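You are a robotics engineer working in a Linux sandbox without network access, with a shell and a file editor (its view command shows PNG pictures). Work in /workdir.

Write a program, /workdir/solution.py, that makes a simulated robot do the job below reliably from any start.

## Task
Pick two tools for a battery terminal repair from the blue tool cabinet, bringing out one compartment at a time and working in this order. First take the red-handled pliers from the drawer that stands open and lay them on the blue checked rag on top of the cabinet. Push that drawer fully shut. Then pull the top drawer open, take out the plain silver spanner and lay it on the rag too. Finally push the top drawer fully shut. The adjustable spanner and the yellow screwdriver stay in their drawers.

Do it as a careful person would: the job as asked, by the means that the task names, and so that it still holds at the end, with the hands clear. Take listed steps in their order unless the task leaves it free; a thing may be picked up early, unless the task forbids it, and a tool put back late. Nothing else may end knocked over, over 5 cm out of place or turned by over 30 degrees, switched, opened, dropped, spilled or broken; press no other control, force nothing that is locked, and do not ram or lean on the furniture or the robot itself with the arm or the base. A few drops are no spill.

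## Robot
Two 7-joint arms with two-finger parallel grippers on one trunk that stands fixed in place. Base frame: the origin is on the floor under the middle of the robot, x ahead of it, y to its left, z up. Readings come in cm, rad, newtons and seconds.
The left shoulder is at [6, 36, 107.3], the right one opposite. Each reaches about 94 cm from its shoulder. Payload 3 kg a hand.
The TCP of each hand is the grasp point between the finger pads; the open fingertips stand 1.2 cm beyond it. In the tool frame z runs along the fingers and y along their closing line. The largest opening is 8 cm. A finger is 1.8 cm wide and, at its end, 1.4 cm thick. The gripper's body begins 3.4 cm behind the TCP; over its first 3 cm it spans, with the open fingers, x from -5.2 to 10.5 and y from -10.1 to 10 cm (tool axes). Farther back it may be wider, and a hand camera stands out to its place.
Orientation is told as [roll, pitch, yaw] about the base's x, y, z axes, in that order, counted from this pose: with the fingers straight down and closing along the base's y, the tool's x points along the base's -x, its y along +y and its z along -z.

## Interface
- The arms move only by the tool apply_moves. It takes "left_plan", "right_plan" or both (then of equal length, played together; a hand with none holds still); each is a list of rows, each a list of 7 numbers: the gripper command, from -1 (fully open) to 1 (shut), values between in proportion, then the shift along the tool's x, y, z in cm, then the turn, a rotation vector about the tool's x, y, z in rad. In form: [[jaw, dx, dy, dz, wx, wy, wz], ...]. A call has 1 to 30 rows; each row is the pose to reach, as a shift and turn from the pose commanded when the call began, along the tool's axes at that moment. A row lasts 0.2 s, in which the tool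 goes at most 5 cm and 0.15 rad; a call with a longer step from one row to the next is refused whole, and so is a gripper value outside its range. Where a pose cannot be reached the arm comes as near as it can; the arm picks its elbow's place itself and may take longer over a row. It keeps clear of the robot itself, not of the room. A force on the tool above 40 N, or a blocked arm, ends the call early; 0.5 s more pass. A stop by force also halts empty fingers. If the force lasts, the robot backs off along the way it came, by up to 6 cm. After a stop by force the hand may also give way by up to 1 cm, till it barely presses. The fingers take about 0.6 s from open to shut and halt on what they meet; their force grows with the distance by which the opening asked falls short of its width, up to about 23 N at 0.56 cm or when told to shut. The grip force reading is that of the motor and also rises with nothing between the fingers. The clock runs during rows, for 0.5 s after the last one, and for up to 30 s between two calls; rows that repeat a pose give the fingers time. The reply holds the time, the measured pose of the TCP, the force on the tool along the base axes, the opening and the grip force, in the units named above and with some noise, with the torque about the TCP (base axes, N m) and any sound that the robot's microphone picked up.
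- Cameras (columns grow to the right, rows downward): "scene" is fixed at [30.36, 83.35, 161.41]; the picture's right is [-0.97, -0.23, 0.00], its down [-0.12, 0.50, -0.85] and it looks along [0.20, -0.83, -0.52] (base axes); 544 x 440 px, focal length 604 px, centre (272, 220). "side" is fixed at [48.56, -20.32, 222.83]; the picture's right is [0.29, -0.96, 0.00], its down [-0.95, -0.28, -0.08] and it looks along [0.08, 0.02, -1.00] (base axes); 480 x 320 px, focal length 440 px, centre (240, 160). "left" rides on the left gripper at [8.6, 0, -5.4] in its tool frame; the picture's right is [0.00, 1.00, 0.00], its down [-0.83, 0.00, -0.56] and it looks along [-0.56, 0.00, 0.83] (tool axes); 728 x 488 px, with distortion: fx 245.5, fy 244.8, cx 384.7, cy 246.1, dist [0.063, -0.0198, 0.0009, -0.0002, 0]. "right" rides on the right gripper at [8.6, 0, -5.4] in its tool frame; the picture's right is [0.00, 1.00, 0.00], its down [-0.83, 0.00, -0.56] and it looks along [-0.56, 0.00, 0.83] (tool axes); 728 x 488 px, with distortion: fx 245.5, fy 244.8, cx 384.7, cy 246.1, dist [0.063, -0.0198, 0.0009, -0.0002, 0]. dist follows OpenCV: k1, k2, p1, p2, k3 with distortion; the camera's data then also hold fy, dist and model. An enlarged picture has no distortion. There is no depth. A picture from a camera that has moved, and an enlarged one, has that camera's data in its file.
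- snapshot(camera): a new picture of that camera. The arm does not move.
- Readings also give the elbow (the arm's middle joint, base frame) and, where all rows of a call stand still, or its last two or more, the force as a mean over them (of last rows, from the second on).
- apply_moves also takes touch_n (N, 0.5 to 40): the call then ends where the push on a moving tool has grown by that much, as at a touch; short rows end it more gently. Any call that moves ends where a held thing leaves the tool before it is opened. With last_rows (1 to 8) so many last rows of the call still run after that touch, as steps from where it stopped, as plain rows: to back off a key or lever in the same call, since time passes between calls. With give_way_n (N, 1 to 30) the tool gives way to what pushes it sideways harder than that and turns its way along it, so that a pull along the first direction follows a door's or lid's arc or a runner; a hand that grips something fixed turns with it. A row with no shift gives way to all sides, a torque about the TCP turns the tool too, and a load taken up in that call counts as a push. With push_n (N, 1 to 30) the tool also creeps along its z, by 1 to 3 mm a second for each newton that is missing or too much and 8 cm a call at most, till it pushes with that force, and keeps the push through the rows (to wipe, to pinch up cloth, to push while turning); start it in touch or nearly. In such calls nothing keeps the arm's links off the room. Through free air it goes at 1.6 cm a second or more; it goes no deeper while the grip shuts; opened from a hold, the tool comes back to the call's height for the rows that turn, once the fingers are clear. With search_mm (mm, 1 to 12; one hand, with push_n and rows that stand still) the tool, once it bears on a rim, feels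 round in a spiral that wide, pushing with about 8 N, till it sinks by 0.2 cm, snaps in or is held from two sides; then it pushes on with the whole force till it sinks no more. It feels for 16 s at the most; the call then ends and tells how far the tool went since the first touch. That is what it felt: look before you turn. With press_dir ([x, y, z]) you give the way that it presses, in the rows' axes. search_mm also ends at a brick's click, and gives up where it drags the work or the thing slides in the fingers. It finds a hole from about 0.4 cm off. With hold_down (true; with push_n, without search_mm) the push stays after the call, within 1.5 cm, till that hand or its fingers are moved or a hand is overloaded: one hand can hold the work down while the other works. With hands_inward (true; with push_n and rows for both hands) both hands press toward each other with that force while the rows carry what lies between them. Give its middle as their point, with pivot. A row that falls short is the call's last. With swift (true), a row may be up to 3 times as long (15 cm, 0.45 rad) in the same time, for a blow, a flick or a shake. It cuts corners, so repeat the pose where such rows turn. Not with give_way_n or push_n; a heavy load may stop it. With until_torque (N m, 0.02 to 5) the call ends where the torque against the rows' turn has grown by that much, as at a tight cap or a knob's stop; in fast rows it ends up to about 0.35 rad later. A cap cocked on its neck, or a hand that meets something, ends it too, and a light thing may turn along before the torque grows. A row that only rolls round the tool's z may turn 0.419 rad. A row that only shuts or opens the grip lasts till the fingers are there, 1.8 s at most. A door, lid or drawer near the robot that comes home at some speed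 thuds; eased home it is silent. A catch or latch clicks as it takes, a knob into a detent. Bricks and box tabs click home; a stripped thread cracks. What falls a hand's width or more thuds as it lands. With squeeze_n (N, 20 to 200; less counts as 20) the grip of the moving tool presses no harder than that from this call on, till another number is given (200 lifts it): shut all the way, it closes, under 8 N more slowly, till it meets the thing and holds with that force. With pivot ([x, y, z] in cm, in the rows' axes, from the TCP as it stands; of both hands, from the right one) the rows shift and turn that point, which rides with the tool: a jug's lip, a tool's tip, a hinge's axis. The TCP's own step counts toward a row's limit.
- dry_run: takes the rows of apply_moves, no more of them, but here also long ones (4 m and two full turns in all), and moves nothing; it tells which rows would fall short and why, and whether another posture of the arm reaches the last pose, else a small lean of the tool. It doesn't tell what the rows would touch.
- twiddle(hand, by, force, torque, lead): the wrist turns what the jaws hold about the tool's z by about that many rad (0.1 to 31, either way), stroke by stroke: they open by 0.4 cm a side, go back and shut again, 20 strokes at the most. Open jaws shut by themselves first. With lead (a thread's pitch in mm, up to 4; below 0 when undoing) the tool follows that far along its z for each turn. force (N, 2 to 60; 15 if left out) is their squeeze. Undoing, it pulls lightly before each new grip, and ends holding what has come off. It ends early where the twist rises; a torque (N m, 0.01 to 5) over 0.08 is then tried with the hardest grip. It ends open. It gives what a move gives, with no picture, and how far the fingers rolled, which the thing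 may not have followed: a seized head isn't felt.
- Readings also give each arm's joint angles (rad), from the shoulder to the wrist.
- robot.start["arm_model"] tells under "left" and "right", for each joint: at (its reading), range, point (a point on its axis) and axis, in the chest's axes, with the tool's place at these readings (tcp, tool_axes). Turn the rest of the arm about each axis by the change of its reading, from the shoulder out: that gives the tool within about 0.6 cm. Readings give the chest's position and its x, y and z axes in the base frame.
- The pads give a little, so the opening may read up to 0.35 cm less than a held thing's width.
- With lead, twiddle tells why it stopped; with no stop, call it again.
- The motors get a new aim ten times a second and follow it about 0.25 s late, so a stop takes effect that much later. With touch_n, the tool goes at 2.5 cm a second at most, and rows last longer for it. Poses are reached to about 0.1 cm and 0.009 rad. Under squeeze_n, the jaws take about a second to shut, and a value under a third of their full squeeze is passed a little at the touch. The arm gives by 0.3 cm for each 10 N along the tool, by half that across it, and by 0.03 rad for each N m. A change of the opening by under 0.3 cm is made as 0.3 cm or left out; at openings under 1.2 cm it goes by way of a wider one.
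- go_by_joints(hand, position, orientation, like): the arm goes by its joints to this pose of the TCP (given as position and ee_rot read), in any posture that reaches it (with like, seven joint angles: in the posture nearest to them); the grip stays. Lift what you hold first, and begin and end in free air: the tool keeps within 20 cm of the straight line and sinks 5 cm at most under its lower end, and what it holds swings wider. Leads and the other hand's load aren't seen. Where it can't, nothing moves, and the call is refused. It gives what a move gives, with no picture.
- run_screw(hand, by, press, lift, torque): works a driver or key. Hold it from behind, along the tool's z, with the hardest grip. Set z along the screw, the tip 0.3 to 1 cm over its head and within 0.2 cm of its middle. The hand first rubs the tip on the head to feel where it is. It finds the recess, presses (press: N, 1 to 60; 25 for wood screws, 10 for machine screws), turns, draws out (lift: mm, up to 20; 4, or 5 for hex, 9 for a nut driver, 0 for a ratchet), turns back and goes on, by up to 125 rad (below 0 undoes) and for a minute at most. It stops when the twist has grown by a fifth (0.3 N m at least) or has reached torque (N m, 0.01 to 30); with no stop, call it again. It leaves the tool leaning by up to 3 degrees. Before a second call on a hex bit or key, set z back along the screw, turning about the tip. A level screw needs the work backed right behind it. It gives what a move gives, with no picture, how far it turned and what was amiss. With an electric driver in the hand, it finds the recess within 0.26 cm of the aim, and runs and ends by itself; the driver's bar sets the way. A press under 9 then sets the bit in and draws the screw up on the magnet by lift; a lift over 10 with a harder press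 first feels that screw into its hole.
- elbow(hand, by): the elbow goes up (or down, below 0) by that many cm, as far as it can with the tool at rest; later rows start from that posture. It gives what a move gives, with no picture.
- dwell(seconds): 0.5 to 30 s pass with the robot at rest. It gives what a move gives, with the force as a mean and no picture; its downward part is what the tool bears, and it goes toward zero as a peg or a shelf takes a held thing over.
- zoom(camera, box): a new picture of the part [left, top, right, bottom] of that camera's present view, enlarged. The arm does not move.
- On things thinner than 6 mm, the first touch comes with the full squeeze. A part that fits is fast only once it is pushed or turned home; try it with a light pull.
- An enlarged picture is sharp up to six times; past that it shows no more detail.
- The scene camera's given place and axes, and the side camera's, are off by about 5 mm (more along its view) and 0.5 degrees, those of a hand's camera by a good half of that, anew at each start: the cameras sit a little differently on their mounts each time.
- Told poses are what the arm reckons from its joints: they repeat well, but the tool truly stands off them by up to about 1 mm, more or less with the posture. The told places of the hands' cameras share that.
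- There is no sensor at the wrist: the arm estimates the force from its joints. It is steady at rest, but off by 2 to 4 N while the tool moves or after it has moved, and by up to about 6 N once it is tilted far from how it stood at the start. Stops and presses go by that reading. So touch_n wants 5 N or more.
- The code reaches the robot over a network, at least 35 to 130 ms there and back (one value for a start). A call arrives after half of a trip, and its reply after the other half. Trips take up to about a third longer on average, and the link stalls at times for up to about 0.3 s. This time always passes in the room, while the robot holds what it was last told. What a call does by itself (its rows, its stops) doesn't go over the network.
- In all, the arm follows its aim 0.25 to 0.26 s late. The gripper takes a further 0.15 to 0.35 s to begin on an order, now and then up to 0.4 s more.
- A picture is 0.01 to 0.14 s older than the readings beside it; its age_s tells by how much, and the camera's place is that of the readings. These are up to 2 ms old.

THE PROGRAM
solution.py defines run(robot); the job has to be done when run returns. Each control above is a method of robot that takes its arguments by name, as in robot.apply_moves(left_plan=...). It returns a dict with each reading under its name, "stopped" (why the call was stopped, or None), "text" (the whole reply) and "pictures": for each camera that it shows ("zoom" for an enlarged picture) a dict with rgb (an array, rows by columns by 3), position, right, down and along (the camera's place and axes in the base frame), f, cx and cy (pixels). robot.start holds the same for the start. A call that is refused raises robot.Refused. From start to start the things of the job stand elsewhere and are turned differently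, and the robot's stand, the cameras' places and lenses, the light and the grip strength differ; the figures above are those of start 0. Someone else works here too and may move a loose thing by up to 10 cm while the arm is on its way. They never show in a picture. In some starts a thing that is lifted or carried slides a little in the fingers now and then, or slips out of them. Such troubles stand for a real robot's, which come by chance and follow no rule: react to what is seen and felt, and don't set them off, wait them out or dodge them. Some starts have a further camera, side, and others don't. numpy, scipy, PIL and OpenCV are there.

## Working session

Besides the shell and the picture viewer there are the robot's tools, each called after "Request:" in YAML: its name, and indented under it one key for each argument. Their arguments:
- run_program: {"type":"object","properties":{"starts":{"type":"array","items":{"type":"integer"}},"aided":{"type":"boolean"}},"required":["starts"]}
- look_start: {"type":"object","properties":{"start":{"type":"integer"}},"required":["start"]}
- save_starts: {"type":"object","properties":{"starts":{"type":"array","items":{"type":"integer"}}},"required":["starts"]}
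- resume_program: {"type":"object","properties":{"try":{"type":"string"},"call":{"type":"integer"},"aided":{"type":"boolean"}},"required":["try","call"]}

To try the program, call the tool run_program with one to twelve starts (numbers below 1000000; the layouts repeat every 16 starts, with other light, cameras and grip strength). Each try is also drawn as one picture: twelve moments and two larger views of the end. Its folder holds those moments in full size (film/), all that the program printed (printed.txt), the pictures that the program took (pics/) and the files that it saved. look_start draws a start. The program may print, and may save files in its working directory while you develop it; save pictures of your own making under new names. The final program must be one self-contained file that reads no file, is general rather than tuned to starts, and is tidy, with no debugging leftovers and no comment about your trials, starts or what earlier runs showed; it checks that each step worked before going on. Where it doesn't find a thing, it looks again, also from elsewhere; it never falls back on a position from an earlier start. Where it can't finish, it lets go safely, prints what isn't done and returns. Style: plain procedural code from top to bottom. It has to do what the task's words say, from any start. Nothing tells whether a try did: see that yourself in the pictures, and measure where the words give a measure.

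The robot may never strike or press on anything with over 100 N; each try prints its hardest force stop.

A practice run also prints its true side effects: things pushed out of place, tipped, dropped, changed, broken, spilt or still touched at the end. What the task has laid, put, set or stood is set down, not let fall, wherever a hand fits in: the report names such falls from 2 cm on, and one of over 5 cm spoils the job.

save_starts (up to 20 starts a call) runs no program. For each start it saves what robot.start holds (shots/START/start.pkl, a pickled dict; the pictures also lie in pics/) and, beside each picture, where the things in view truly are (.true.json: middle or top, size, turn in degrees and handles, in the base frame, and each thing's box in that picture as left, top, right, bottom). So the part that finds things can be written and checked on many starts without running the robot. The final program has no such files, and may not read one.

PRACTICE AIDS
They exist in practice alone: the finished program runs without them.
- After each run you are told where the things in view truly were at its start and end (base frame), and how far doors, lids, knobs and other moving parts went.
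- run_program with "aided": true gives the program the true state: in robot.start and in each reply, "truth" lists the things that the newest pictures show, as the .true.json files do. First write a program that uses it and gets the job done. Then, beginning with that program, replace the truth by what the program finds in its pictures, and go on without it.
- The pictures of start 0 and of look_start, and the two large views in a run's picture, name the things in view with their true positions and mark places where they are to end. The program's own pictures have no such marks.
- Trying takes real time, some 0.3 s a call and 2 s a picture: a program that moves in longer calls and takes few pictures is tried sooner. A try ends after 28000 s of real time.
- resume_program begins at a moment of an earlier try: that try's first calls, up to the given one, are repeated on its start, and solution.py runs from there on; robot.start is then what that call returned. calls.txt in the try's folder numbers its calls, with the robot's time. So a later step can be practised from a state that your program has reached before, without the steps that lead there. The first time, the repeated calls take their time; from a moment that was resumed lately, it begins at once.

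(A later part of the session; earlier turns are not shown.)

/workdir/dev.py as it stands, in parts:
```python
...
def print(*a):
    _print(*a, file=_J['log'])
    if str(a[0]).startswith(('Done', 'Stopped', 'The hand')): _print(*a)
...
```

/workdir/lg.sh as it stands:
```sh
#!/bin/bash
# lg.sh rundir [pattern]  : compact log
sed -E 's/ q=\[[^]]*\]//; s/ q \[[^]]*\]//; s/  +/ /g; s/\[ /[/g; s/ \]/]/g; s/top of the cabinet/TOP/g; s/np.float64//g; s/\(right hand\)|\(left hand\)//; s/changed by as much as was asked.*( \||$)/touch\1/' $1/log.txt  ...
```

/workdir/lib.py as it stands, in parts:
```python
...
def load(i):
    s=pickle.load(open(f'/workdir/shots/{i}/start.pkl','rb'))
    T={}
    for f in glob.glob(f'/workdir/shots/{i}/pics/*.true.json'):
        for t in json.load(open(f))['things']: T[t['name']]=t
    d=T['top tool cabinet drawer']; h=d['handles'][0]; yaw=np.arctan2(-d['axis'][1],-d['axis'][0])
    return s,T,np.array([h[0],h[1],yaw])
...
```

Request:
run_program:
  starts: [150,151,152,153,154,155,156,157,158,159,160,161]
  aided: true

```text
start 150: the program ran to its end; ended at 297 s after 120 calls; force stops 0; side effects: none; picture: runs/012_start150/film.png
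truly, at the start (base frame, cm): pliers middle [52.8, 4.8, 73.7], turned 42.0 degrees; blue checked rag middle [89.2, -17.2, 96.3], its own corners [[76.1, -5.5, 96.3], [77.3, -29.4, 96.3], [101.4, -28.4, 96.3], [100.3, -4.5, 96.3]], 100% lying open; second tool cabinet drawer middle [50.3, -13.0, 75.5], slid to 30.0 (shut 0.0, open 37.5); top tool cabinet drawer middle [80.3, -13.0, 86.3], slid to 0.0 (shut 0.0, open 37.5)
truly, at the end (base frame, cm): pliers middle [89.5, -23.1, 97.1], turned 2.0 degrees; blue checked rag middle [89.1, -17.2, 96.3], its own corners [[76.1, -5.5, 96.3], [77.2, -29.4, 96.3], [101.3, -28.4, 96.3], [100.2, -4.6, 96.3]], 100% lying open; second tool cabinet drawer middle [80.3, -13.0, 75.5], slid to -0.0 (shut 0.0, open 37.5); top tool cabinet drawer middle [80.3, -13.0, 86.3], slid to -0.0 (shut 0.0, open 37.5); spanner middle [89.2, -13.1, 96.8], turned -176.0 degrees
truly, parts that move: second tool cabinet drawer slides from 0 (shut) to 375 (open) mm: 300 at the start, -0 to 300 on the way, -0 at the end; top tool cabinet drawer slides from 0 (shut) to 375 (open) mm: 0 at the start, 0 to 371.3 on the way, -0 at the end; digital scale tare button slides from 0 (shut) to 2 (open) mm: -0 at the start, -0 to -0 on the way, -0 at the end; third tool cabinet drawer slides from 0 (shut) to 375 (open) mm: 0 at the start, 0 to 0 on the way, 0 at the end; fourth tool cabinet drawer slides from 0 (shut) to 375 (open) mm: 0 at the start, 0 to 0 on the way, 0 at the end
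Done: the pliers and the spanner lie on the rag and both drawers are shut.

start 151: the program ran to its end; ended at 321 s after 129 calls; force stops 0; side effects: none; picture: runs/012_start151/film.png
truly, at the start (base frame, cm): pliers middle [69.7, 3.1, 73.7], turned -48.0 degrees; blue checked rag middle [94.2, -12.2, 96.3], its own corners [[81.1, -0.5, 96.3], [82.3, -24.4, 96.3], [106.4, -23.4, 96.3], [105.3, 0.5, 96.3]], 100% lying open; second tool cabinet drawer middle [55.3, -8.0, 75.5], slid to 30.0 (shut 0.0, open 37.5); top tool cabinet drawer middle [85.3, -8.0, 86.3], slid to 0.0 (shut 0.0, open 37.5)
truly, at the end (base frame, cm): pliers middle [93.8, -18.0, 97.1], turned 3.0 degrees; blue checked rag middle [94.1, -12.2, 96.3], its own corners [[81.1, -0.5, 96.3], [82.3, -24.4, 96.3], [106.4, -23.4, 96.3], [105.3, 0.4, 96.3]], 100% lying open; second tool cabinet drawer middle [85.3, -8.0, 75.5], slid to -0.0 (shut 0.0, open 37.5); top tool cabinet drawer middle [85.3, -8.0, 86.3], slid to -0.0 (shut 0.0, open 37.5); spanner middle [91.7, -8.4, 96.8], turned -176.0 degrees
truly, parts that move: second tool cabinet drawer slides from 0 (shut) to 375 (open) mm: 300 at the start, -0 to 371.5 on the way, -0 at the end; top tool cabinet drawer slides from 0 (shut) to 375 (open) mm: 0 at the start, 0 to 370.7 on the way, -0 at the end; third tool cabinet drawer slides from 0 (shut) to 375 (open) mm: 0 at the start, 0 to 0 on the way, 0 at the end; digital scale tare button slides from 0 (shut) to 2 (open) mm: -0 at the start, -0 to -0 on the way, -0 at the end; fourth tool cabinet drawer slides from 0 (shut) to 375 (open) mm: 0 at the start, 0 to 0 on the way, 0 at the end
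Done: the pliers and the spanner lie on the rag and both drawers are shut.

start 152: the program ran to its end; ended at 352 s after 145 calls; force stops 0; side effects: none; picture: runs/012_start152/film.png
truly, at the start (base frame, cm): pliers middle [52.1, 5.8, 73.7], turned -16.0 degrees; blue checked rag middle [84.2, -12.2, 96.3], its own corners [[71.1, -0.5, 96.3], [72.3, -24.4, 96.3], [96.5, -23.4, 96.3], [95.3, 0.5, 96.3]], 100% lying open; second tool cabinet drawer middle [45.3, -8.0, 75.5], slid to 30.0 (shut 0.0, open 37.5); top tool cabinet drawer middle [75.3, -8.0, 86.3], slid to 0.0 (shut 0.0, open 37.5)
truly, at the end (base frame, cm): pliers middle [84.3, -18.0, 97.1], turned 3.0 degrees; blue checked rag middle [84.2, -12.2, 96.3], its own corners [[71.1, -0.5, 96.3], [72.3, -24.4, 96.3], [96.4, -23.4, 96.3], [95.3, 0.5, 96.3]], 100% lying open; second tool cabinet drawer middle [75.3, -8.0, 75.5], slid to -0.0 (shut 0.0, open 37.5); top tool cabinet drawer middle [75.3, -8.0, 86.3], slid to -0.0 (shut 0.0, open 37.5); spanner middle [84.0, -8.2, 96.8], turned -176.0 degrees
truly, parts that move: second tool cabinet drawer slides from 0 (shut) to 375 (open) mm: 300 at the start, -0 to 300 on the way, -0 at the end; top tool cabinet drawer slides from 0 (shut) to 375 (open) mm: 0 at the start, 0 to 369.9 on the way, -0 at the end; third tool cabinet drawer slides from 0 (shut) to 375 (open) mm: 0 at the start, 0 to 0 on the way, 0 at the end; fourth tool cabinet drawer slides from 0 (shut) to 375 (open) mm: 0 at the start, 0 to 0 on the way, 0 at the end; digital scale tare button slides from 0 (shut) to 2 (open) mm: -0 at the start, -0 to -0 on the way, -0 at the end
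Done: the pliers and the spanner lie on the rag and both drawers are shut.

start 153: the program ran to its end; ended at 363 s after 141 calls; force stops 0; side effects: none; picture: runs/012_start153/film.png
truly, at the start (base frame, cm): pliers middle [41.3, 5.5, 73.7], turned 123.0 degrees; blue checked rag middle [84.2, -12.2, 96.3], its own corners [[71.1, -0.5, 96.3], [72.3, -24.4, 96.3], [96.5, -23.4, 96.3], [95.3, 0.5, 96.3]], 100% lying open; second tool cabinet drawer middle [45.3, -8.0, 75.5], slid to 30.0 (shut 0.0, open 37.5); top tool cabinet drawer middle [75.3, -8.0, 86.3], slid to 0.0 (shut 0.0, open 37.5); adjustable spanner middle [51.1, -21.9, 73.7], turned -88.0 degrees
truly, at the end (base frame, cm): pliers middle [84.5, -16.3, 97.1], turned -178.0 degrees; blue checked rag middle [84.2, -12.2, 96.3], its own corners [[71.1, -0.5, 96.3], [72.4, -24.4, 96.3], [96.5, -23.4, 96.3], [95.3, 0.5, 96.3]], 100% lying open; second tool cabinet drawer middle [75.3, -8.0, 75.5], slid to -0.0 (shut 0.0, open 37.5); top tool cabinet drawer middle [75.3, -8.0, 86.3], slid to -0.0 (shut 0.0, open 37.5); spanner middle [84.7, -7.9, 96.8], turned 3.0 degrees
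truly, parts that move: second tool cabinet drawer slides from 0 (shut) to 375 (open) mm: 300 at the start, -0 to 370.6 on the way, -0 at the end; top tool cabinet drawer slides from 0 (shut) to 375 (open) mm: 0 at the start, 0 to 369.5 on the way, -0 at the end; third tool cabinet drawer slides from 0 (shut) to 375 (open) mm: 0 at the start, 0 to 0 on the way, 0 at the end; fourth tool cabinet drawer slides from 0 (shut) to 375 (open) mm: 0 at the start, 0 to 0 on the way, 0 at the end; digital scale tare button slides from 0 (shut) to 2 (open) mm: -0 at the start, -0 to -0 on the way, -0 at the end
Done: the pliers and the spanner lie on the rag and both drawers are shut.

start 154: the program ran to its end; ended at 253 s after 107 calls; force stops 0; side effects: none; picture: runs/012_start154/film.png
truly, at the start (base frame, cm): pliers middle [57.7, 9.0, 73.7], turned 116.0 degrees; blue checked rag middle [94.2, -12.2, 96.3], its own corners [[81.1, -0.5, 96.3], [82.3, -24.4, 96.3], [106.5, -23.4, 96.3], [105.3, 0.5, 96.3]], 100% lying open; second tool cabinet drawer middle [55.3, -8.0, 75.5], slid to 30.0 (shut 0.0, open 37.5); top tool cabinet drawer middle [85.3, -8.0, 86.3], slid to 0.0 (shut 0.0, open 37.5)
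truly, at the end (base frame, cm): pliers middle [92.1, -18.0, 97.1], turned -177.0 degrees; blue checked rag middle [94.2, -12.2, 96.3], its own corners [[81.1, -0.5, 96.3], [82.3, -24.4, 96.3], [106.4, -23.4, 96.3], [105.3, 0.5, 96.3]], 100% lying open; second tool cabinet drawer middle [85.3, -8.0, 75.5], slid to -0.0 (shut 0.0, open 37.5); top tool cabinet drawer middle [85.3, -8.0, 86.3], slid to -0.0 (shut 0.0, open 37.5); spanner middle [91.6, -6.6, 96.8], turned -177.0 degrees
truly, parts that move: second tool cabinet drawer slides from 0 (shut) to 375 (open) mm: 300 at the start, -0 to 300 on the way, -0 at the end; top tool cabinet drawer slides from 0 (shut) to 375 (open) mm: 0 at the start, 0 to 369.2 on the way, -0 at the end; third tool cabinet drawer slides from 0 (shut) to 375 (open) mm: 0 at the start, 0 to 0 on the way, 0 at the end; digital scale tare button slides from 0 (shut) to 2 (open) mm: -0 at the start, -0 to -0 on the way, -0 at the end; fourth tool cabinet drawer slides from 0 (shut) to 375 (open) mm: 0 at the start, 0 to 0 on the way, 0 at the end
Done: the pliers and the spanner lie on the rag and both drawers are shut.

start 155: the program ran to its end; ended at 262 s after 109 calls; force stops 0; side effects: none; picture: runs/012_start155/film.png
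truly, at the start (base frame, cm): pliers middle [53.2, 8.1, 73.7], turned 150.0 degrees; blue checked rag middle [84.2, -12.2, 96.3], its own corners [[71.1, -0.5, 96.3], [72.3, -24.4, 96.3], [96.5, -23.4, 96.3], [95.3, 0.5, 96.3]], 100% lying open; second tool cabinet drawer middle [45.3, -8.0, 75.5], slid to 30.0 (shut 0.0, open 37.5); top tool cabinet drawer middle [75.3, -8.0, 86.3], slid to 0.0 (shut 0.0, open 37.5)
truly, at the end (base frame, cm): pliers middle [84.1, -16.4, 97.1], turned -177.0 degrees; blue checked rag middle [84.2, -12.2, 96.3], its own corners [[71.1, -0.5, 96.3], [72.3, -24.4, 96.3], [96.4, -23.4, 96.3], [95.3, 0.5, 96.3]], 100% lying open; second tool cabinet drawer middle [75.3, -8.0, 75.5], slid to -0.0 (shut 0.0, open 37.5); top tool cabinet drawer middle [75.3, -8.0, 86.3], slid to -0.0 (shut 0.0, open 37.5); spanner middle [84.1, -8.3, 96.8], turned -176.0 degrees
truly, parts that move: second tool cabinet drawer slides from 0 (shut) to 375 (open) mm: 300 at the start, -0 to 300 on the way, -0 at the end; top tool cabinet drawer slides from 0 (shut) to 375 (open) mm: 0 at the start, 0 to 370.2 on the way, -0 at the end; third tool cabinet drawer slides from 0 (shut) to 375 (open) mm: 0 at the start, 0 to 0 on the way, 0 at the end; fourth tool cabinet drawer slides from 0 (shut) to 375 (open) mm: 0 at the start, 0 to 0 on the way, 0 at the end; digital scale tare button slides from 0 (shut) to 2 (open) mm: -0 at the start, -0 to -0 on the way, -0 at the end
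Done: the pliers and the spanner lie on the rag and both drawers are shut.

start 156: the program ran to its end; ended at 454 s after 180 calls; force stops 0; side effects: none; picture: runs/012_start156/film.png
truly, at the start (base frame, cm): pliers middle [56.7, -3.5, 73.7], turned 15.0 degrees; blue checked rag middle [84.2, -12.2, 96.3], its own corners [[71.1, -0.5, 96.3], [72.3, -24.4, 96.3], [96.5, -23.4, 96.3], [95.3, 0.5, 96.3]], 100% lying open; second tool cabinet drawer middle [45.3, -8.0, 75.5], slid to 30.0 (shut 0.0, open 37.5); top tool cabinet drawer middle [75.3, -8.0, 86.3], slid to 0.0 (shut 0.0, open 37.5)
truly, at the end (base frame, cm): pliers middle [84.9, -18.0, 97.1], turned 3.0 degrees; blue checked rag middle [84.2, -12.2, 96.3], its own corners [[71.1, -0.6, 96.3], [72.4, -24.4, 96.3], [96.4, -23.4, 96.3], [95.2, 0.5, 96.3]], 100% lying open; second tool cabinet drawer middle [75.3, -8.0, 75.5], slid to -0.0 (shut 0.0, open 37.5); top tool cabinet drawer middle [75.3, -8.0, 86.3], slid to -0.0 (shut 0.0, open 37.5); spanner middle [84.0, -8.3, 96.8], turned -176.0 degrees
truly, parts that move: second tool cabinet drawer slides from 0 (shut) to 375 (open) mm: 300 at the start, -0 to 300 on the way, -0 at the end; top tool cabinet drawer slides from 0 (shut) to 375 (open) mm: 0 at the start, 0 to 371 on the way, -0 at the end; digital scale tare button slides from 0 (shut) to 2 (open) mm: -0 at the start, -0 to -0 on the way, -0 at the end; third tool cabinet drawer slides from 0 (shut) to 375 (open) mm: 0 at the start, 0 to 0 on the way, 0 at the end
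Done: the pliers and the spanner lie on the rag and both drawers are shut.

start 157: the program ran to its end; ended at 404 s after 155 calls; force stops 0; side effects: none; picture: runs/012_start157/film.png
truly, at the start (base frame, cm): pliers middle [71.8, 13.1, 73.7], turned 36.0 degrees; blue checked rag middle [94.2, -12.2, 96.3], its own corners [[81.1, -0.5, 96.3], [82.3, -24.4, 96.3], [106.5, -23.4, 96.3], [105.3, 0.5, 96.3]], 100% lying open; second tool cabinet drawer middle [55.3, -8.0, 75.5], slid to 30.0 (shut 0.0, open 37.5); top tool cabinet drawer middle [85.3, -8.0, 86.3], slid to 0.0 (shut 0.0, open 37.5)
truly, at the end (base frame, cm): pliers middle [94.6, -18.1, 97.1], turned 2.0 degrees; blue checked rag middle [94.2, -12.2, 96.3], its own corners [[81.1, -0.5, 96.3], [82.3, -24.4, 96.3], [106.5, -23.4, 96.3], [105.3, 0.5, 96.3]], 100% lying open; second tool cabinet drawer middle [85.3, -8.0, 75.5], slid to -0.0 (shut 0.0, open 37.5); top tool cabinet drawer middle [85.3, -8.0, 86.3], slid to -0.0 (shut 0.0, open 37.5); spanner middle [92.4, -8.0, 96.8], turned 3.0 degrees
truly, parts that move: second tool cabinet drawer slides from 0 (shut) to 375 (open) mm: 300 at the start, -0 to 371.5 on the way, -0 at the end; top tool cabinet drawer slides from 0 (shut) to 375 (open) mm: 0 at the start, 0 to 370.5 on the way, -0 at the end; third tool cabinet drawer slides from 0 (shut) to 375 (open) mm: 0 at the start, 0 to 0 on the way, 0 at the end; digital scale tare button slides from 0 (shut) to 2 (open) mm: -0 at the start, -0 to -0 on the way, -0 at the end; fourth tool cabinet drawer slides from 0 (shut) to 375 (open) mm: 0 at the start, 0 to 0 on the way, 0 at the end
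Done: the pliers and the spanner lie on the rag and both drawers are shut.

start 158: the program ran to its end; ended at 384 s after 151 calls; force stops 0; side effects: none; picture: runs/012_start158/film.png
truly, at the start (base frame, cm): pliers middle [44.6, 36.1, 73.7], turned 104.0 degrees; blue checked rag middle [82.3, 58.0, 96.3], its own corners [[64.8, 57.0, 96.3], [82.5, 41.0, 96.3], [98.9, 58.8, 96.3], [81.2, 74.8, 96.3]], 100% lying open; second tool cabinet drawer middle [51.8, 33.4, 75.5], slid to 30.0 (shut 0.0, open 37.5); top tool cabinet drawer middle [73.0, 54.6, 86.3], slid to 0.0 (shut 0.0, open 37.5)
truly, at the end (base frame, cm): pliers middle [78.6, 60.4, 97.1], turned 48.0 degrees; blue checked rag middle [82.3, 58.1, 96.3], its own corners [[64.9, 57.1, 96.3], [82.5, 41.0, 96.3], [98.9, 58.7, 96.3], [81.3, 74.8, 96.3]], 100% lying open; second tool cabinet drawer middle [73.0, 54.6, 75.5], slid to -0.0 (shut 0.0, open 37.5); top tool cabinet drawer middle [73.0, 54.6, 86.3], slid to -0.0 (shut 0.0, open 37.5); spanner middle [84.9, 54.2, 96.8], turned -131.0 degrees
truly, parts that move: second tool cabinet drawer slides from 0 (shut) to 375 (open) mm: 300 at the start, -0 to 362.7 on the way, -0 at the end; top tool cabinet drawer slides from 0 (shut) to 375 (open) mm: 0 at the start, 0 to 370.5 on the way, -0 at the end; third tool cabinet drawer slides from 0 (shut) to 375 (open) mm: 0 at the start, 0 to 0 on the way, 0 at the end; fourth tool cabinet drawer slides from 0 (shut) to 375 (open) mm: 0 at the start, 0 to 0 on the way, 0 at the end
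Done: the pliers and the spanner lie on the rag and both drawers are shut.

start 159: the program ran to its end; ended at 450 s after 182 calls; force stops 0; side effects: none; picture: runs/012_start159/film.png
truly, at the start (base frame, cm): pliers middle [58.6, 11.7, 73.7], turned -30.0 degrees; blue checked rag middle [84.2, -12.2, 96.3], its own corners [[71.1, -0.5, 96.3], [72.3, -24.4, 96.3], [96.4, -23.4, 96.3], [95.3, 0.5, 96.3]], 100% lying open; second tool cabinet drawer middle [45.3, -8.0, 75.5], slid to 30.0 (shut 0.0, open 37.5); top tool cabinet drawer middle [75.3, -8.0, 86.3], slid to 0.0 (shut 0.0, open 37.5)
truly, at the end (base frame, cm): pliers middle [84.7, -17.7, 97.1], turned 3.0 degrees; blue checked rag middle [84.2, -12.2, 96.3], its own corners [[71.1, -0.5, 96.3], [72.3, -24.4, 96.3], [96.4, -23.4, 96.3], [95.2, 0.5, 96.3]], 100% lying open; second tool cabinet drawer middle [75.3, -8.0, 75.5], slid to -0.0 (shut 0.0, open 37.5); top tool cabinet drawer middle [75.3, -8.0, 86.3], slid to -0.0 (shut 0.0, open 37.5); spanner middle [83.7, -7.6, 96.8], turned -176.0 degrees
truly, parts that move: second tool cabinet drawer slides from 0 (shut) to 375 (open) mm: 300 at the start, -0 to 370.2 on the way, -0 at the end; top tool cabinet drawer slides from 0 (shut) to 375 (open) mm: 0 at the start, 0 to 370.5 on the way, -0 at the end; third tool cabinet drawer slides from 0 (shut) to 375 (open) mm: 0 at the start, 0 to 0 on the way, 0 at the end; digital scale tare button slides from 0 (shut) to 2 (open) mm: -0 at the start, -0 to -0 on the way, -0 at the end; fourth tool cabinet drawer slides from 0 (shut) to 375 (open) mm: 0 at the start, 0 to 0 on the way, 0 at the end
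Done: the pliers and the spanner lie on the rag and both drawers are shut.

start 160: the program ran to its end; ended at 211 s after 81 calls; force stops 0; side effects: none; picture: runs/012_start160/film.png
truly, at the start (base frame, cm): pliers middle [52.6, -6.2, 73.7], turned 158.0 degrees; blue checked rag middle [84.2, -22.2, 96.3], its own corners [[71.1, -10.5, 96.3], [72.3, -34.4, 96.3], [96.5, -33.4, 96.3], [95.3, -9.5, 96.3]], 100% lying open; second tool cabinet drawer middle [45.3, -18.0, 75.5], slid to 30.0 (shut 0.0, open 37.5); top tool cabinet drawer middle [75.3, -18.0, 86.3], slid to 0.0 (shut 0.0, open 37.5)
truly, at the end (base frame, cm): pliers middle [82.2, -24.8, 97.1], turned -177.0 degrees; blue checked rag middle [84.2, -22.2, 96.3], its own corners [[71.1, -10.5, 96.3], [72.4, -34.4, 96.3], [96.5, -33.4, 96.3], [95.3, -9.5, 96.3]], 100% lying open; second tool cabinet drawer middle [75.3, -18.0, 75.5], slid to -0.0 (shut 0.0, open 37.5); top tool cabinet drawer middle [45.7, -18.0, 86.3], slid to 29.52 (shut 0.0, open 37.5); spanner middle [59.5, -33.4, 84.1], turned 145.0 degrees; flat screwdriver middle [53.4, -4.1, 85.3], turned -95.0 degrees
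truly, parts that move: second tool cabinet drawer slides from 0 (shut) to 375 (open) mm: 300 at the start, -0 to 300 on the way, -0 at the end; top tool cabinet drawer slides from 0 (shut) to 375 (open) mm: 0 at the start, 0 to 295.2 on the way, 295.2 at the end; digital scale tare button slides from 0 (shut) to 2 (open) mm: -0 at the start, -0 to -0 on the way, -0 at the end; third tool cabinet drawer slides from 0 (shut) to 375 (open) mm: 0 at the start, 0 to 0 on the way, 0 at the end; fourth tool cabinet drawer slides from 0 (shut) to 375 (open) mm: 0 at the start, 0 to 0 on the way, 0 at the end
Stopped, since it found no way there; nothing moved. Not done: open the top drawer; lay the spanner on the rag; shut the top drawer; check the tools on the rag.

start 161: the program ran to its end; ended at 302 s after 122 calls; force stops 0; side effects: none; picture: runs/012_start161/film.png
truly, at the start (base frame, cm): pliers middle [64.4, 1.8, 73.7], turned -135.0 degrees; blue checked rag middle [94.2, -17.2, 96.3], its own corners [[81.1, -5.5, 96.3], [82.3, -29.4, 96.3], [106.4, -28.4, 96.3], [105.3, -4.5, 96.3]], 100% lying open; second tool cabinet drawer middle [55.3, -13.0, 75.5], slid to 30.0 (shut 0.0, open 37.5); top tool cabinet drawer middle [85.3, -13.0, 86.3], slid to 0.0 (shut 0.0, open 37.5)
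truly, at the end (base frame, cm): pliers middle [90.9, -21.7, 97.1], turned -177.0 degrees; blue checked rag middle [94.2, -17.2, 96.3], its own corners [[81.1, -5.5, 96.3], [82.3, -29.4, 96.3], [106.4, -28.4, 96.3], [105.3, -4.5, 96.3]], 100% lying open; second tool cabinet drawer middle [85.3, -13.0, 75.5], slid to -0.0 (shut 0.0, open 37.5); top tool cabinet drawer middle [85.3, -13.0, 86.3], slid to -0.0 (shut 0.0, open 37.5); spanner middle [91.6, -14.0, 96.8], turned -177.0 degrees
truly, parts that move: second tool cabinet drawer slides from 0 (shut) to 375 (open) mm: 300 at the start, -0 to 300 on the way, -0 at the end; top tool cabinet drawer slides from 0 (shut) to 375 (open) mm: 0 at the start, 0 to 371 on the way, -0 at the end; third tool cabinet drawer slides from 0 (shut) to 375 (open) mm: 0 at the start, 0 to 0 on the way, 0 at the end; fourth tool cabinet drawer slides from 0 (shut) to 375 (open) mm: 0 at the start, 0 to 0 on the way, 0 at the end; digital scale tare button slides from 0 (shut) to 2 (open) mm: -0 at the start, -0 to -0 on the way, -0 at the end
Done: the pliers and the spanner lie on the rag and both drawers are shut.
```

```bash
cd /workdir; tail -32 runs/012_start160/log.txt | cut -c1-260; tail -8 runs/012_start160/calls.txt | cut -c1-400
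```

```text
OPEN_TOP_DRAWER []
  choose cost 0.4 {} goal  q [-0.24  0.48  0.94  2.61 -2.42  1.67  1.14] at [-6.62  5.   92.05] z [ 0.99 -0.15 -0.  ] (0.3s)
  #59 go t=156 p=[-7.89 -7.33 99.87] F=[-0. -0. -2.] w=7.96 g=0 q=[ 0.65 -0.07 -0.13  2.45 -1.07  1.14  0.82] dq=0.03   
  #60 go t=158 p=[-5.99 -7.16 93.67] F=[-1. -2. -1.] w=7.96 g=0 q=[ 0.2   0.21  0.41  2.53 -1.75  1.4   0.98] dq=0.02   
  #61 go t=160 p=[-6.54  4.97 92.07] F=[-3. -1. -2.] w=7.96 g=0 q=[-0.2   0.46  0.9   2.61 -2.41  1.65  1.16] dq=0.04   
  #62 ap6 t=162 p=[-6.63  4.94 92.08] F=[-3.  1. -2.] w=6.97 g=0 q=[-0.2   0.45  0.9   2.62 -2.41  1.65  1.16]   
  #63 ap4 t=163 p=[-2.6   5.03 92.06] F=[-4. -0. -3.] w=6.97 g=0 q=[-0.2   0.5   0.84  2.52 -2.48  1.59  1.12]   
  #64 ap15 t=167 p=[ 1.35  5.08 92.  ] F=[-5.  1. -4.] w=6.97 g=0 q=[-0.21  0.55  0.8   2.42 -2.54  1.54  1.08] {'touch_n': 8}  
  #65 ap6 t=169 p=[ 1.36  5.05 92.01] F=[-5.  1. -3.] w=1.46 g=27 q=[-0.21  0.56  0.8   2.42 -2.55  1.54  1.08] {'give_way_n': 4}  
  #66 ap11 t=172 p=[-1.    5.07 92.03] F=[ 0.  3. -1.] w=1.43 g=27 q=[-0.2   0.52  0.82  2.48 -2.51  1.58  1.11] {'give_way_n': 8}   | top=2.35
  #67 ap30 t=178 p=[-28.13   5.15  92.09] F=[-8.  2. -2.] w=1.39 g=27 q=[ 0.39  0.26  0.97  2.88 -1.68  1.8   1.45] {'give_way_n': 8}  STOP row 29 (right hand): the arm was blocked (hand on something outside); the c | top=29.52
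  #68 ap6 t=181 p=[-28.04   5.12  92.13] F=[-5.  1. -2.] w=7.04 g=0 q=[ 0.39  0.26  0.97  2.88 -1.68  1.8   1.45] {'give_way_n': 4}  
  #69 ap18 t=186 p=[-33.05   5.06 102.03] F=[-5.  0. -2.] w=7.04 g=0 q=[ 1.2  -0.37  0.43  3.01 -1.35  1.55  1.09]   
LOOK [0, 0]
  choose cost 0.0 {} goal  q [ 1.1  -0.22 -0.68  2.12 -0.07  1.34  0.46] at [ -9.6    0.   111.34] z [-0.16 -0.   -0.99] (0.1s)
  #70 go t=188 p=[-28.65   3.74 102.01] F=[-2.  0. -3.] w=7.04 g=0 q=[ 1.12 -0.32  0.11  2.71 -0.91  1.48  0.87] dq=0.05   
  #71 go t=190 p=[-21.66   3.8  104.54] F=[ 0. -1. -2.] w=7.04 g=0 q=[ 1.09 -0.27 -0.26  2.41 -0.48  1.41  0.65] dq=0.05   
  #72 go t=191 p=[ -9.56  -0.05 111.28] F=[ 0. -0. -0.] w=7.04 g=0 q=[ 1.07 -0.21 -0.66  2.12 -0.06  1.34  0.45] dq=0.03   
  #73 ap6 t=193 p=[ -9.62   0.05 111.28] F=[ 0. -0.  0.] w=7.99 g=0 q=[ 1.07 -0.21 -0.66  2.12 -0.06  1.34  0.46]   
  #74 snapshot {'camera': 'right'} | span [  0.27 -15.55  84.1 ] y145 t1
  measure_drawer (0, 28.12) (0.0s)
  choose cost 0.4 {} goal  q [ 0.09  0.98  1.36  2.89 -1.73  2.52 -1.67] at [-34.74   5.    92.05] z [ 0.99 -0.15 -0.  ] (0.2s)
  #75 go t=196 p=[-25.76   6.22 102.03] F=[ 2. -2. -1.] w=7.99 g=0 q=[ 1.08 -0.12 -0.18  2.33 -0.34  1.55  0.15] dq=0.01   
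  #76 go t=197 p=[-36.38   4.27  98.43] F=[ 0. -2. -2.] w=7.99 g=0 q=[ 1.3  -0.02  0.09  2.54 -0.61  1.76 -0.15] dq=0.20   
  #77 go t=199 p=[-37.98   3.06  96.27] F=[-3. -1. -0.] w=7.99 g=0 q=[ 0.79  0.37  0.95  2.79 -1.16  2.15 -0.86] dq=0.01   
  #78 go t=200 p=[-36.08   3.61  92.86] F=[-4. -1. -1.] w=7.99 g=0 q=[ 0.46  0.63  1.14  2.84 -1.43  2.29 -1.27] dq=0.05   
  #79 REFUSED go_by_joints it found no way there; nothing moved
Stopped, since it found no way there; nothing moved. Not done: open the top drawer; lay the spanner on the rag; shut the top drawer; check the tools on the rag.
LET_GO []
  #80 ap6 t=203 p=[-36.07   3.6   92.86] F=[-4. -1. -1.] w=7.00 g=0 q=[ 0.46  0.63  1.14  2.84 -1.42  2.29 -1.27]   
WITHDRAW []
  #81 ap10 t=211 p=[-39.99   4.17 103.89] F=[-4.  1. -2.] w=7.00 g=0 q=[ 1.39 -0.3   0.58  2.96 -1.08  1.8  -1.81] {'touch_n': 15}  
73 193.2 s apply_moves
74 193.2 s snapshot
75 195.5 s go_by_joints
76 196.9 s go_by_joints
77 199.1 s go_by_joints
78 200.4 s go_by_joints
79 202.6 s apply_moves
80 210.7 s apply_moves
```

View /workdir/runs/012_start160/film.png

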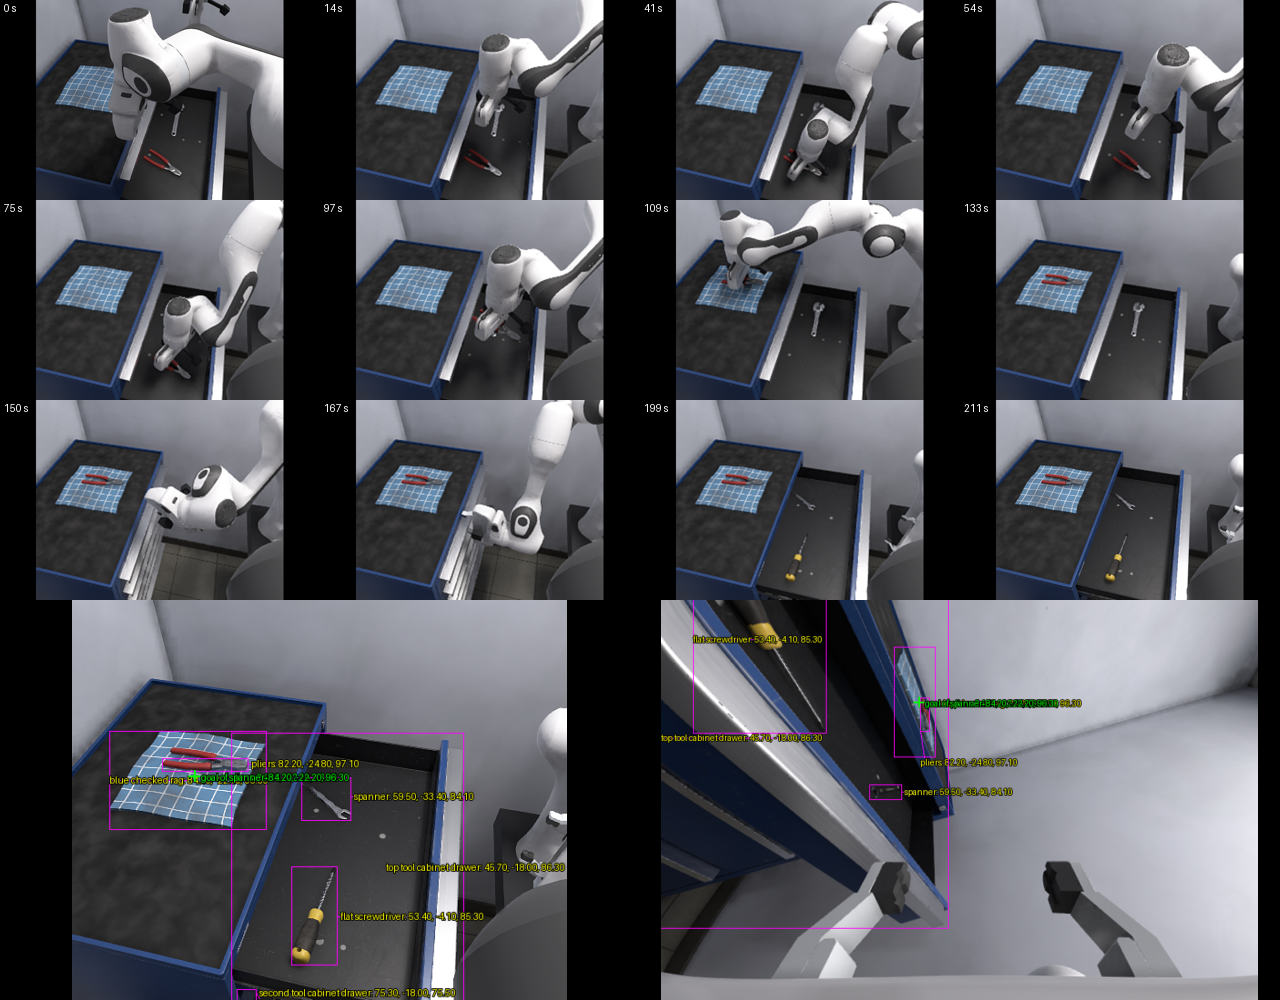

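```bash
cd /workdir; for r in runs/012_* runs/010_* runs/009_*; do echo -n "$r "; grep -E "give_way_n': 8" $r/log.txt | tail -1 | cut -c1-200; done; python3 - <<'E'
import pickle; s=pickle.load(open('/workdir/shots/0/start.pkl','rb')); print(s['arm_model']['right']['range'])
E
```

```text
runs/012_start150   #49 ap5 t=134 p=[-35.58  15.05  92.35] F=[ 5.  7. -4.] w=1.01 g=24 q=[ 0.99  0.37  0.52  2.55 -1.71  1.77 -1.86] {'give_way_n': 8}   | top=37.12
runs/012_start151   #60 ap5 t=160 p=[-35.48   9.87  92.24] F=[ 5. -4.  4.] w=1.12 g=31 q=[ 1.24  0.33  0.14  2.55 -1.78  1.59 -1.85] {'give_way_n': 8}   | top=37.07
runs/012_start152   #70 ap5 t=182 p=[-35.48  20.19  92.09] F=[2. 3. 1.] w=1.35 g=23 q=[ 1.07  0.57  0.6   2.25 -1.68  1.89 -1.99] {'give_way_n': 8}   | top=36.99
runs/012_start153   #84 ap5 t=230 p=[-35.41  20.05  92.2 ] F=[ 4. -1. -2.] w=1.19 g=42 q=[ 1.45  0.5   0.2   2.24 -1.56  1.73 -1.98] {'give_way_n': 8}   | top=36.95
runs/012_start154   #49 ap5 t=129 p=[-35.3   10.15  92.56] F=[ 3.  4. 14.] w=0.73 g=41 q=[ 0.97  0.45  0.42  2.51 -1.86  1.88 -1.83] {'give_way_n': 8}   | top=36.92
runs/012_start155   #53 ap5 t=137 p=[-35.53  20.02  92.21] F=[ 1. -2. -0.] w=1.20 g=42 q=[ 1.52  0.5   0.13  2.25 -1.56  1.71  1.17] {'give_way_n': 8}   | top=37.02
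runs/012_start156   #102 ap5 t=283 p=[-35.55  19.99  92.31] F=[ 3.  7. -7.] w=1.03 g=32 q=[ 1.08  0.58  0.59  2.25 -1.69  1.93 -1.98] {'give_way_n': 8}   | top=37.10
runs/012_start157   #104 ap5 t=288 p=[-35.59  10.08  92.2 ] F=[ 5. -2.  3.] w=1.23 g=22 q=[ 1.26  0.33  0.13  2.54 -1.77  1.59 -1.85] {'give_way_n': 8}   | top=37.05
runs/012_start158   #82 ap5 t=226 p=[-35.44  -4.96  92.26] F=[ 4. -5. -6.] w=1.13 g=26 q=[ 0.76  0.38  0.34  2.46 -1.33  1.81 -1.84] {'give_way_n': 8}   | top=37.04
runs/012_start159   #83 ap5 t=231 p=[-35.56  20.02  92.2 ] F=[-0.  4.  3.] w=1.19 g=21 q=[ 1.03  0.58  0.64  2.25 -1.7   1.91 -1.99] {'give_way_n': 8}   | top=37.05
runs/012_start160   #67 ap30 t=178 p=[-28.13   5.15  92.09] F=[-8.  2. -2.] w=1.39 g=27 q=[ 0.39  0.26  0.97  2.88 -1.68  1.8   1.45] {'give_way_n': 8}  STOP row 29 (right hand): the arm was blocked (hand on something 
runs/012_start161   #72 ap5 t=188 p=[-35.52  15.05  92.32] F=[ 6. -2. -6.] w=1.08 g=38 q=[ 1.04  0.37  0.35  2.53 -1.82  1.71 -1.86] {'give_way_n': 8}   | top=37.10
runs/010_start112   #103 ap5 t=240 p=[-35.76  -0.09  92.06] F=[ 6.  2. -2.] w=1.53 g=41 q=[ 0.43  0.46  1.13  2.82 -1.21  2.04  1.65] {'give_way_n': 8}   | top=37.08
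runs/010_start113   #92 ap5 t=222 p=[-35.5   15.04  92.29] F=[ 6. -1.  1.] w=1.06 g=36 q=[ 1.04  0.38  0.35  2.54 -1.83  1.73  1.3 ] {'give_way_n': 8}   | top=37.06
runs/010_start114   #122 ap5 t=335 p=[-35.48  20.05  92.16] F=[ 4. -5. -6.] w=1.34 g=25 q=[ 1.41  0.49  0.24  2.25 -1.57  1.72  1.16] {'give_way_n': 8}   | top=37.03
runs/010_start118   #101 ap5 t=270 p=[-35.67  15.06  92.31] F=[ 3.  7. -5.] w=1.06 g=23 q=[ 0.98  0.35  0.53  2.57 -1.71  1.75  1.29] {'give_way_n': 8}   | top=37.19
runs/010_start120   #77 ap5 t=192 p=[-35.42  19.89  92.29] F=[ 5. -2.  4.] w=1.05 g=24 q=[ 1.59  0.5   0.06  2.24 -1.54  1.69  1.17] {'give_way_n': 8}   | top=37.01
runs/010_start122   #215 ap5 t=657 p=[-35.43   9.98  92.37] F=[ 1. -1.  4.] w=0.86 g=30 q=[ 1.26  0.33  0.11  2.55 -1.79  1.59  1.31] {'give_way_n': 8}   | top=37.04
runs/010_start123   #87 ap5 t=208 p=[-35.35  19.85  92.3 ] F=[ 1. -4. -1.] w=1.12 g=43 q=[ 1.41  0.53  0.25  2.23 -1.59  1.79  1.18] {'give_way_n': 8}   | top=36.92
runs/010_start126   #103 ap5 t=277 p=[-35.49  -0.04  92.23] F=[ 4. -4.  2.] w=1.24 g=38 q=[ 1.47  0.33 -0.31  2.6  -1.18  1.63 -1.82] {'give_way_n': 8}   | top=37.08
runs/009_start100   #138 ap5 t=386 p=[-35.54   9.98  92.34] F=[ 9. -0.  1.] w=0.99 g=42 q=[ 0.98  0.39  0.41  2.53 -1.84  1.75  1.29] {'give_way_n': 8}   | top=37.09
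runs/009_start101   #62 ap5 t=170 p=[-35.55  15.07  92.28] F=[ 7.  3. -5.] w=1.05 g=31 q=[ 1.3   0.34  0.09  2.55 -1.78  1.61  1.31] {'give_way_n': 8}   | top=37.07
runs/009_start102   #64 ap5 t=196 p=[-35.41  14.96  92.41] F=[ 4. -0. 11.] w=0.85 g=25 q=[ 1.09  0.41  0.44  2.53 -1.7   1.83  1.32] {'give_way_n': 8}   | top=37.01
runs/009_start103   #83 ap5 t=227 p=[-35.43   9.88  92.48] F=[ 5. -5.  3.] w=0.90 g=44 q=[ 1.33  0.38  0.06  2.53 -1.78  1.67  1.33] {'give_way_n': 8}   | top=37.05
runs/009_start104   #55 ap5 t=147 p=[-35.27  19.96  92.49] F=[ 3. -1. 15.] w=0.82 g=41 q=[ 1.55  0.55  0.11  2.22 -1.58  1.81  1.2 ] {'give_way_n': 8}   | top=36.83
runs/009_start105   #86 ap5 t=232 p=[-35.57  20.07  92.25] F=[ 1. -0. -9.] w=1.36 g=25 q=[ 1.46  0.47  0.19  2.26 -1.54  1.69  1.16] {'give_way_n': 8}   | top=37.11
runs/009_start106   #51 ap5 t=142 p=[-35.46  10.09  92.3 ] F=[ 4. -2. -3.] w=1.13 g=30 q=[ 0.87  0.38  0.51  2.54 -1.85  1.74  1.27] {'give_way_n': 8}   | top=37.01
runs/009_start107   #53 ap5 t=144 p=[-35.4   19.96  92.31] F=[ 6. -1.  6.] w=1.00 g=37 q=[ 1.17  0.57  0.5   2.25 -1.67  1.91  1.18] {'give_way_n': 8}   | top=36.99
runs/009_start108   #90 ap5 t=241 p=[-35.54  20.02  92.23] F=[ 3. -3. -6.] w=1.36 g=31 q=[ 1.26  0.52  0.41  2.25 -1.61  1.81  1.17] {'give_way_n': 8}   | top=37.07
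runs/009_start109   #67 ap5 t=174 p=[-35.43  10.03  92.4 ] F=[ 5. -0.  1.] w=0.81 g=42 q=[ 1.18  0.36  0.2   2.53 -1.81  1.67  1.31] {'give_way_n': 8}   | top=36.98
runs/009_start110   #81 ap5 t=233 p=[-35.52  -5.06  92.14] F=[-0. -2.  1.] w=1.25 g=36 q=[-1.08 -0.62  2.22  2.5  -1.01  1.33 -2.02] {'give_way_n': 8}   | top=37.08
runs/009_start111   #84 ap5 t=229 p=[-35.4   20.18  92.41] F=[ 6. -2. 11.] w=0.88 g=27 q=[ 1.45  0.54  0.21  2.22 -1.59  1.81  1.18] {'give_way_n': 8}   | top=36.94
[[-2.86234, 2.86234], [-1.72788, 1.72788], [-2.86234, 2.86234], [0.10472, 3.03687], [-2.86234, 2.86234], [-0.57596, 3.12414], [-3.64774, 2.07694]]
```

```bash
cd /workdir; for r in runs/012_*; do echo $r; W=150 ./lg.sh $r 'measure_dr|^PUSH|^OPEN' | sed 's/measure_drawer//; s/(0\.[0-9]s)//' | tr '\n' ';'; echo; done; ls runs/012_start160/pics
```

```text
runs/012_start150
  (1, 29.96) ;  (1, 28.56) ;PUSH_DRAWER [1, 0.0];  (1, 0.19) ;OPEN_TOP_DRAWER [];  (0, 37.27) ;  (0, 37.27) ;  (0, None) ;PUSH_DRAWER [0, 0.0];  (0, 0.06) ;
runs/012_start151
  (1, 29.88) ;  (1, None) ;PUSH_DRAWER [1, 37.1];  (1, None) ;PUSH_DRAWER [1, 0.0];  (1, 0.0) ;OPEN_TOP_DRAWER [];  (0, 36.69) ;  (0, 36.69) ;  (0, 36.65) ;PUSH_DRAWER [0, 0.0];  (0, 0.0) ;
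runs/012_start152
  (1, 29.9) ;  (1, None) ;  (1, None) ;PUSH_DRAWER [1, 0.0];  (1, 0.0) ;OPEN_TOP_DRAWER [];  (0, None) ;  (0, 36.46) ;  (0, None) ;  (0, None) ;PUSH_DRAWER [0, 0.0];  (0, 0.0) ;
runs/012_start153
  (1, 29.98) ;  (1, None) ;PUSH_DRAWER [1, 37.1];  (1, None) ;  (1, None) ;PUSH_DRAWER [1, 0.0];  (1, 0.0) ;OPEN_TOP_DRAWER [];  (0, None) ;  (0, 36.81) ;  (0, None) ;PUSH_DRAWER [0, 0.0];  (0, 0.0) ;
runs/012_start154
  (1, 29.86) ;  (1, 28.59) ;PUSH_DRAWER [1, 0.0];  (1, 0.0) ;OPEN_TOP_DRAWER [];  (0, None) ;  (0, 36.3) ;  (0, None) ;PUSH_DRAWER [0, 0.0];  (0, 0.0) ;
runs/012_start155
  (1, 29.98) ;  (1, 28.57) ;PUSH_DRAWER [1, 0.0];  (1, 0.0) ;OPEN_TOP_DRAWER [];  (0, None) ;  (0, 36.8) ;  (0, None) ;PUSH_DRAWER [0, 0.0];  (0, 0.0) ;
runs/012_start156
  (1, 29.75) ;  (1, None) ;  (1, 28.63) ;  (1, None) ;  (1, 30.13) ;PUSH_DRAWER [1, 0.0];  (1, 0.13) ;OPEN_TOP_DRAWER [];  (0, None) ;  (0, 36.79) ;  (0, None) ;  (0, None) ;PUSH_DRAWER [0, 0.0];  (0, 0.0) ;
runs/012_start157
  (1, 29.94) ;  (1, 28.6) ;PUSH_DRAWER [1, 37.1];  (1, None) ;  (1, None) ;  (1, 37.01) ;PUSH_DRAWER [1, 0.0];  (1, 0.0) ;OPEN_TOP_DRAWER [];  (0, 36.92) ;  (0, 36.92) ;PUSH_DRAWER [0, 0.0];  (0, 0.0) ;
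runs/012_start158
  (1, 29.92) ;  (1, None) ;PUSH_DRAWER [1, 37.1];  (1, None) ;  (1, None) ;PUSH_DRAWER [1, 0.0];  (1, 0.0) ;OPEN_TOP_DRAWER [];  (0, 36.78) ;  (0, 36.78) ;  (0, 36.79) ;PUSH_DRAWER [0, 0.0];  (0, 0.0) ;
runs/012_start159
  (1, 29.98) ;  (1, 28.59) ;PUSH_DRAWER [1, 37.1];  (1, None) ;  (1, None) ;PUSH_DRAWER [1, 0.0];  (1, 0.25) ;OPEN_TOP_DRAWER [];  (0, None) ;  (0, 36.7) ;  (0, None) ;  (0, 36.69) ;  (0, 36.8) ;  (0, None) ;PUSH_DRAWER [0, 0.0];  (0, 0.1) ;
runs/012_start160
  (1, 29.76) ;  (1, 28.53) ;  (1, None) ;PUSH_DRAWER [1, 0.0];  (1, 0.0) ;OPEN_TOP_DRAWER [];  (0, 28.12) ;
runs/012_start161
  (1, 29.95) ;  (1, 28.68) ;  (1, 29.73) ;PUSH_DRAWER [1, 0.0];  (1, 0.0) ;OPEN_TOP_DRAWER [];  (0, 36.8) ;  (0, 36.81) ;PUSH_DRAWER [0, 0.0];  (0, 0.0) ;
000_left.json
000_left.png
000_right.json
000_right.png
000_scene.json
000_scene.png
000_side.json
000_side.png
005_right.json
005_right.png
012_right.json
012_right.png
014_right.json
014_right.png
030_right.json
030_right.png
036_right.json
036_right.png
038_right.json
038_right.png
060_right.json
060_right.png
077_right.json
077_right.png
097_right.json
097_right.png
```

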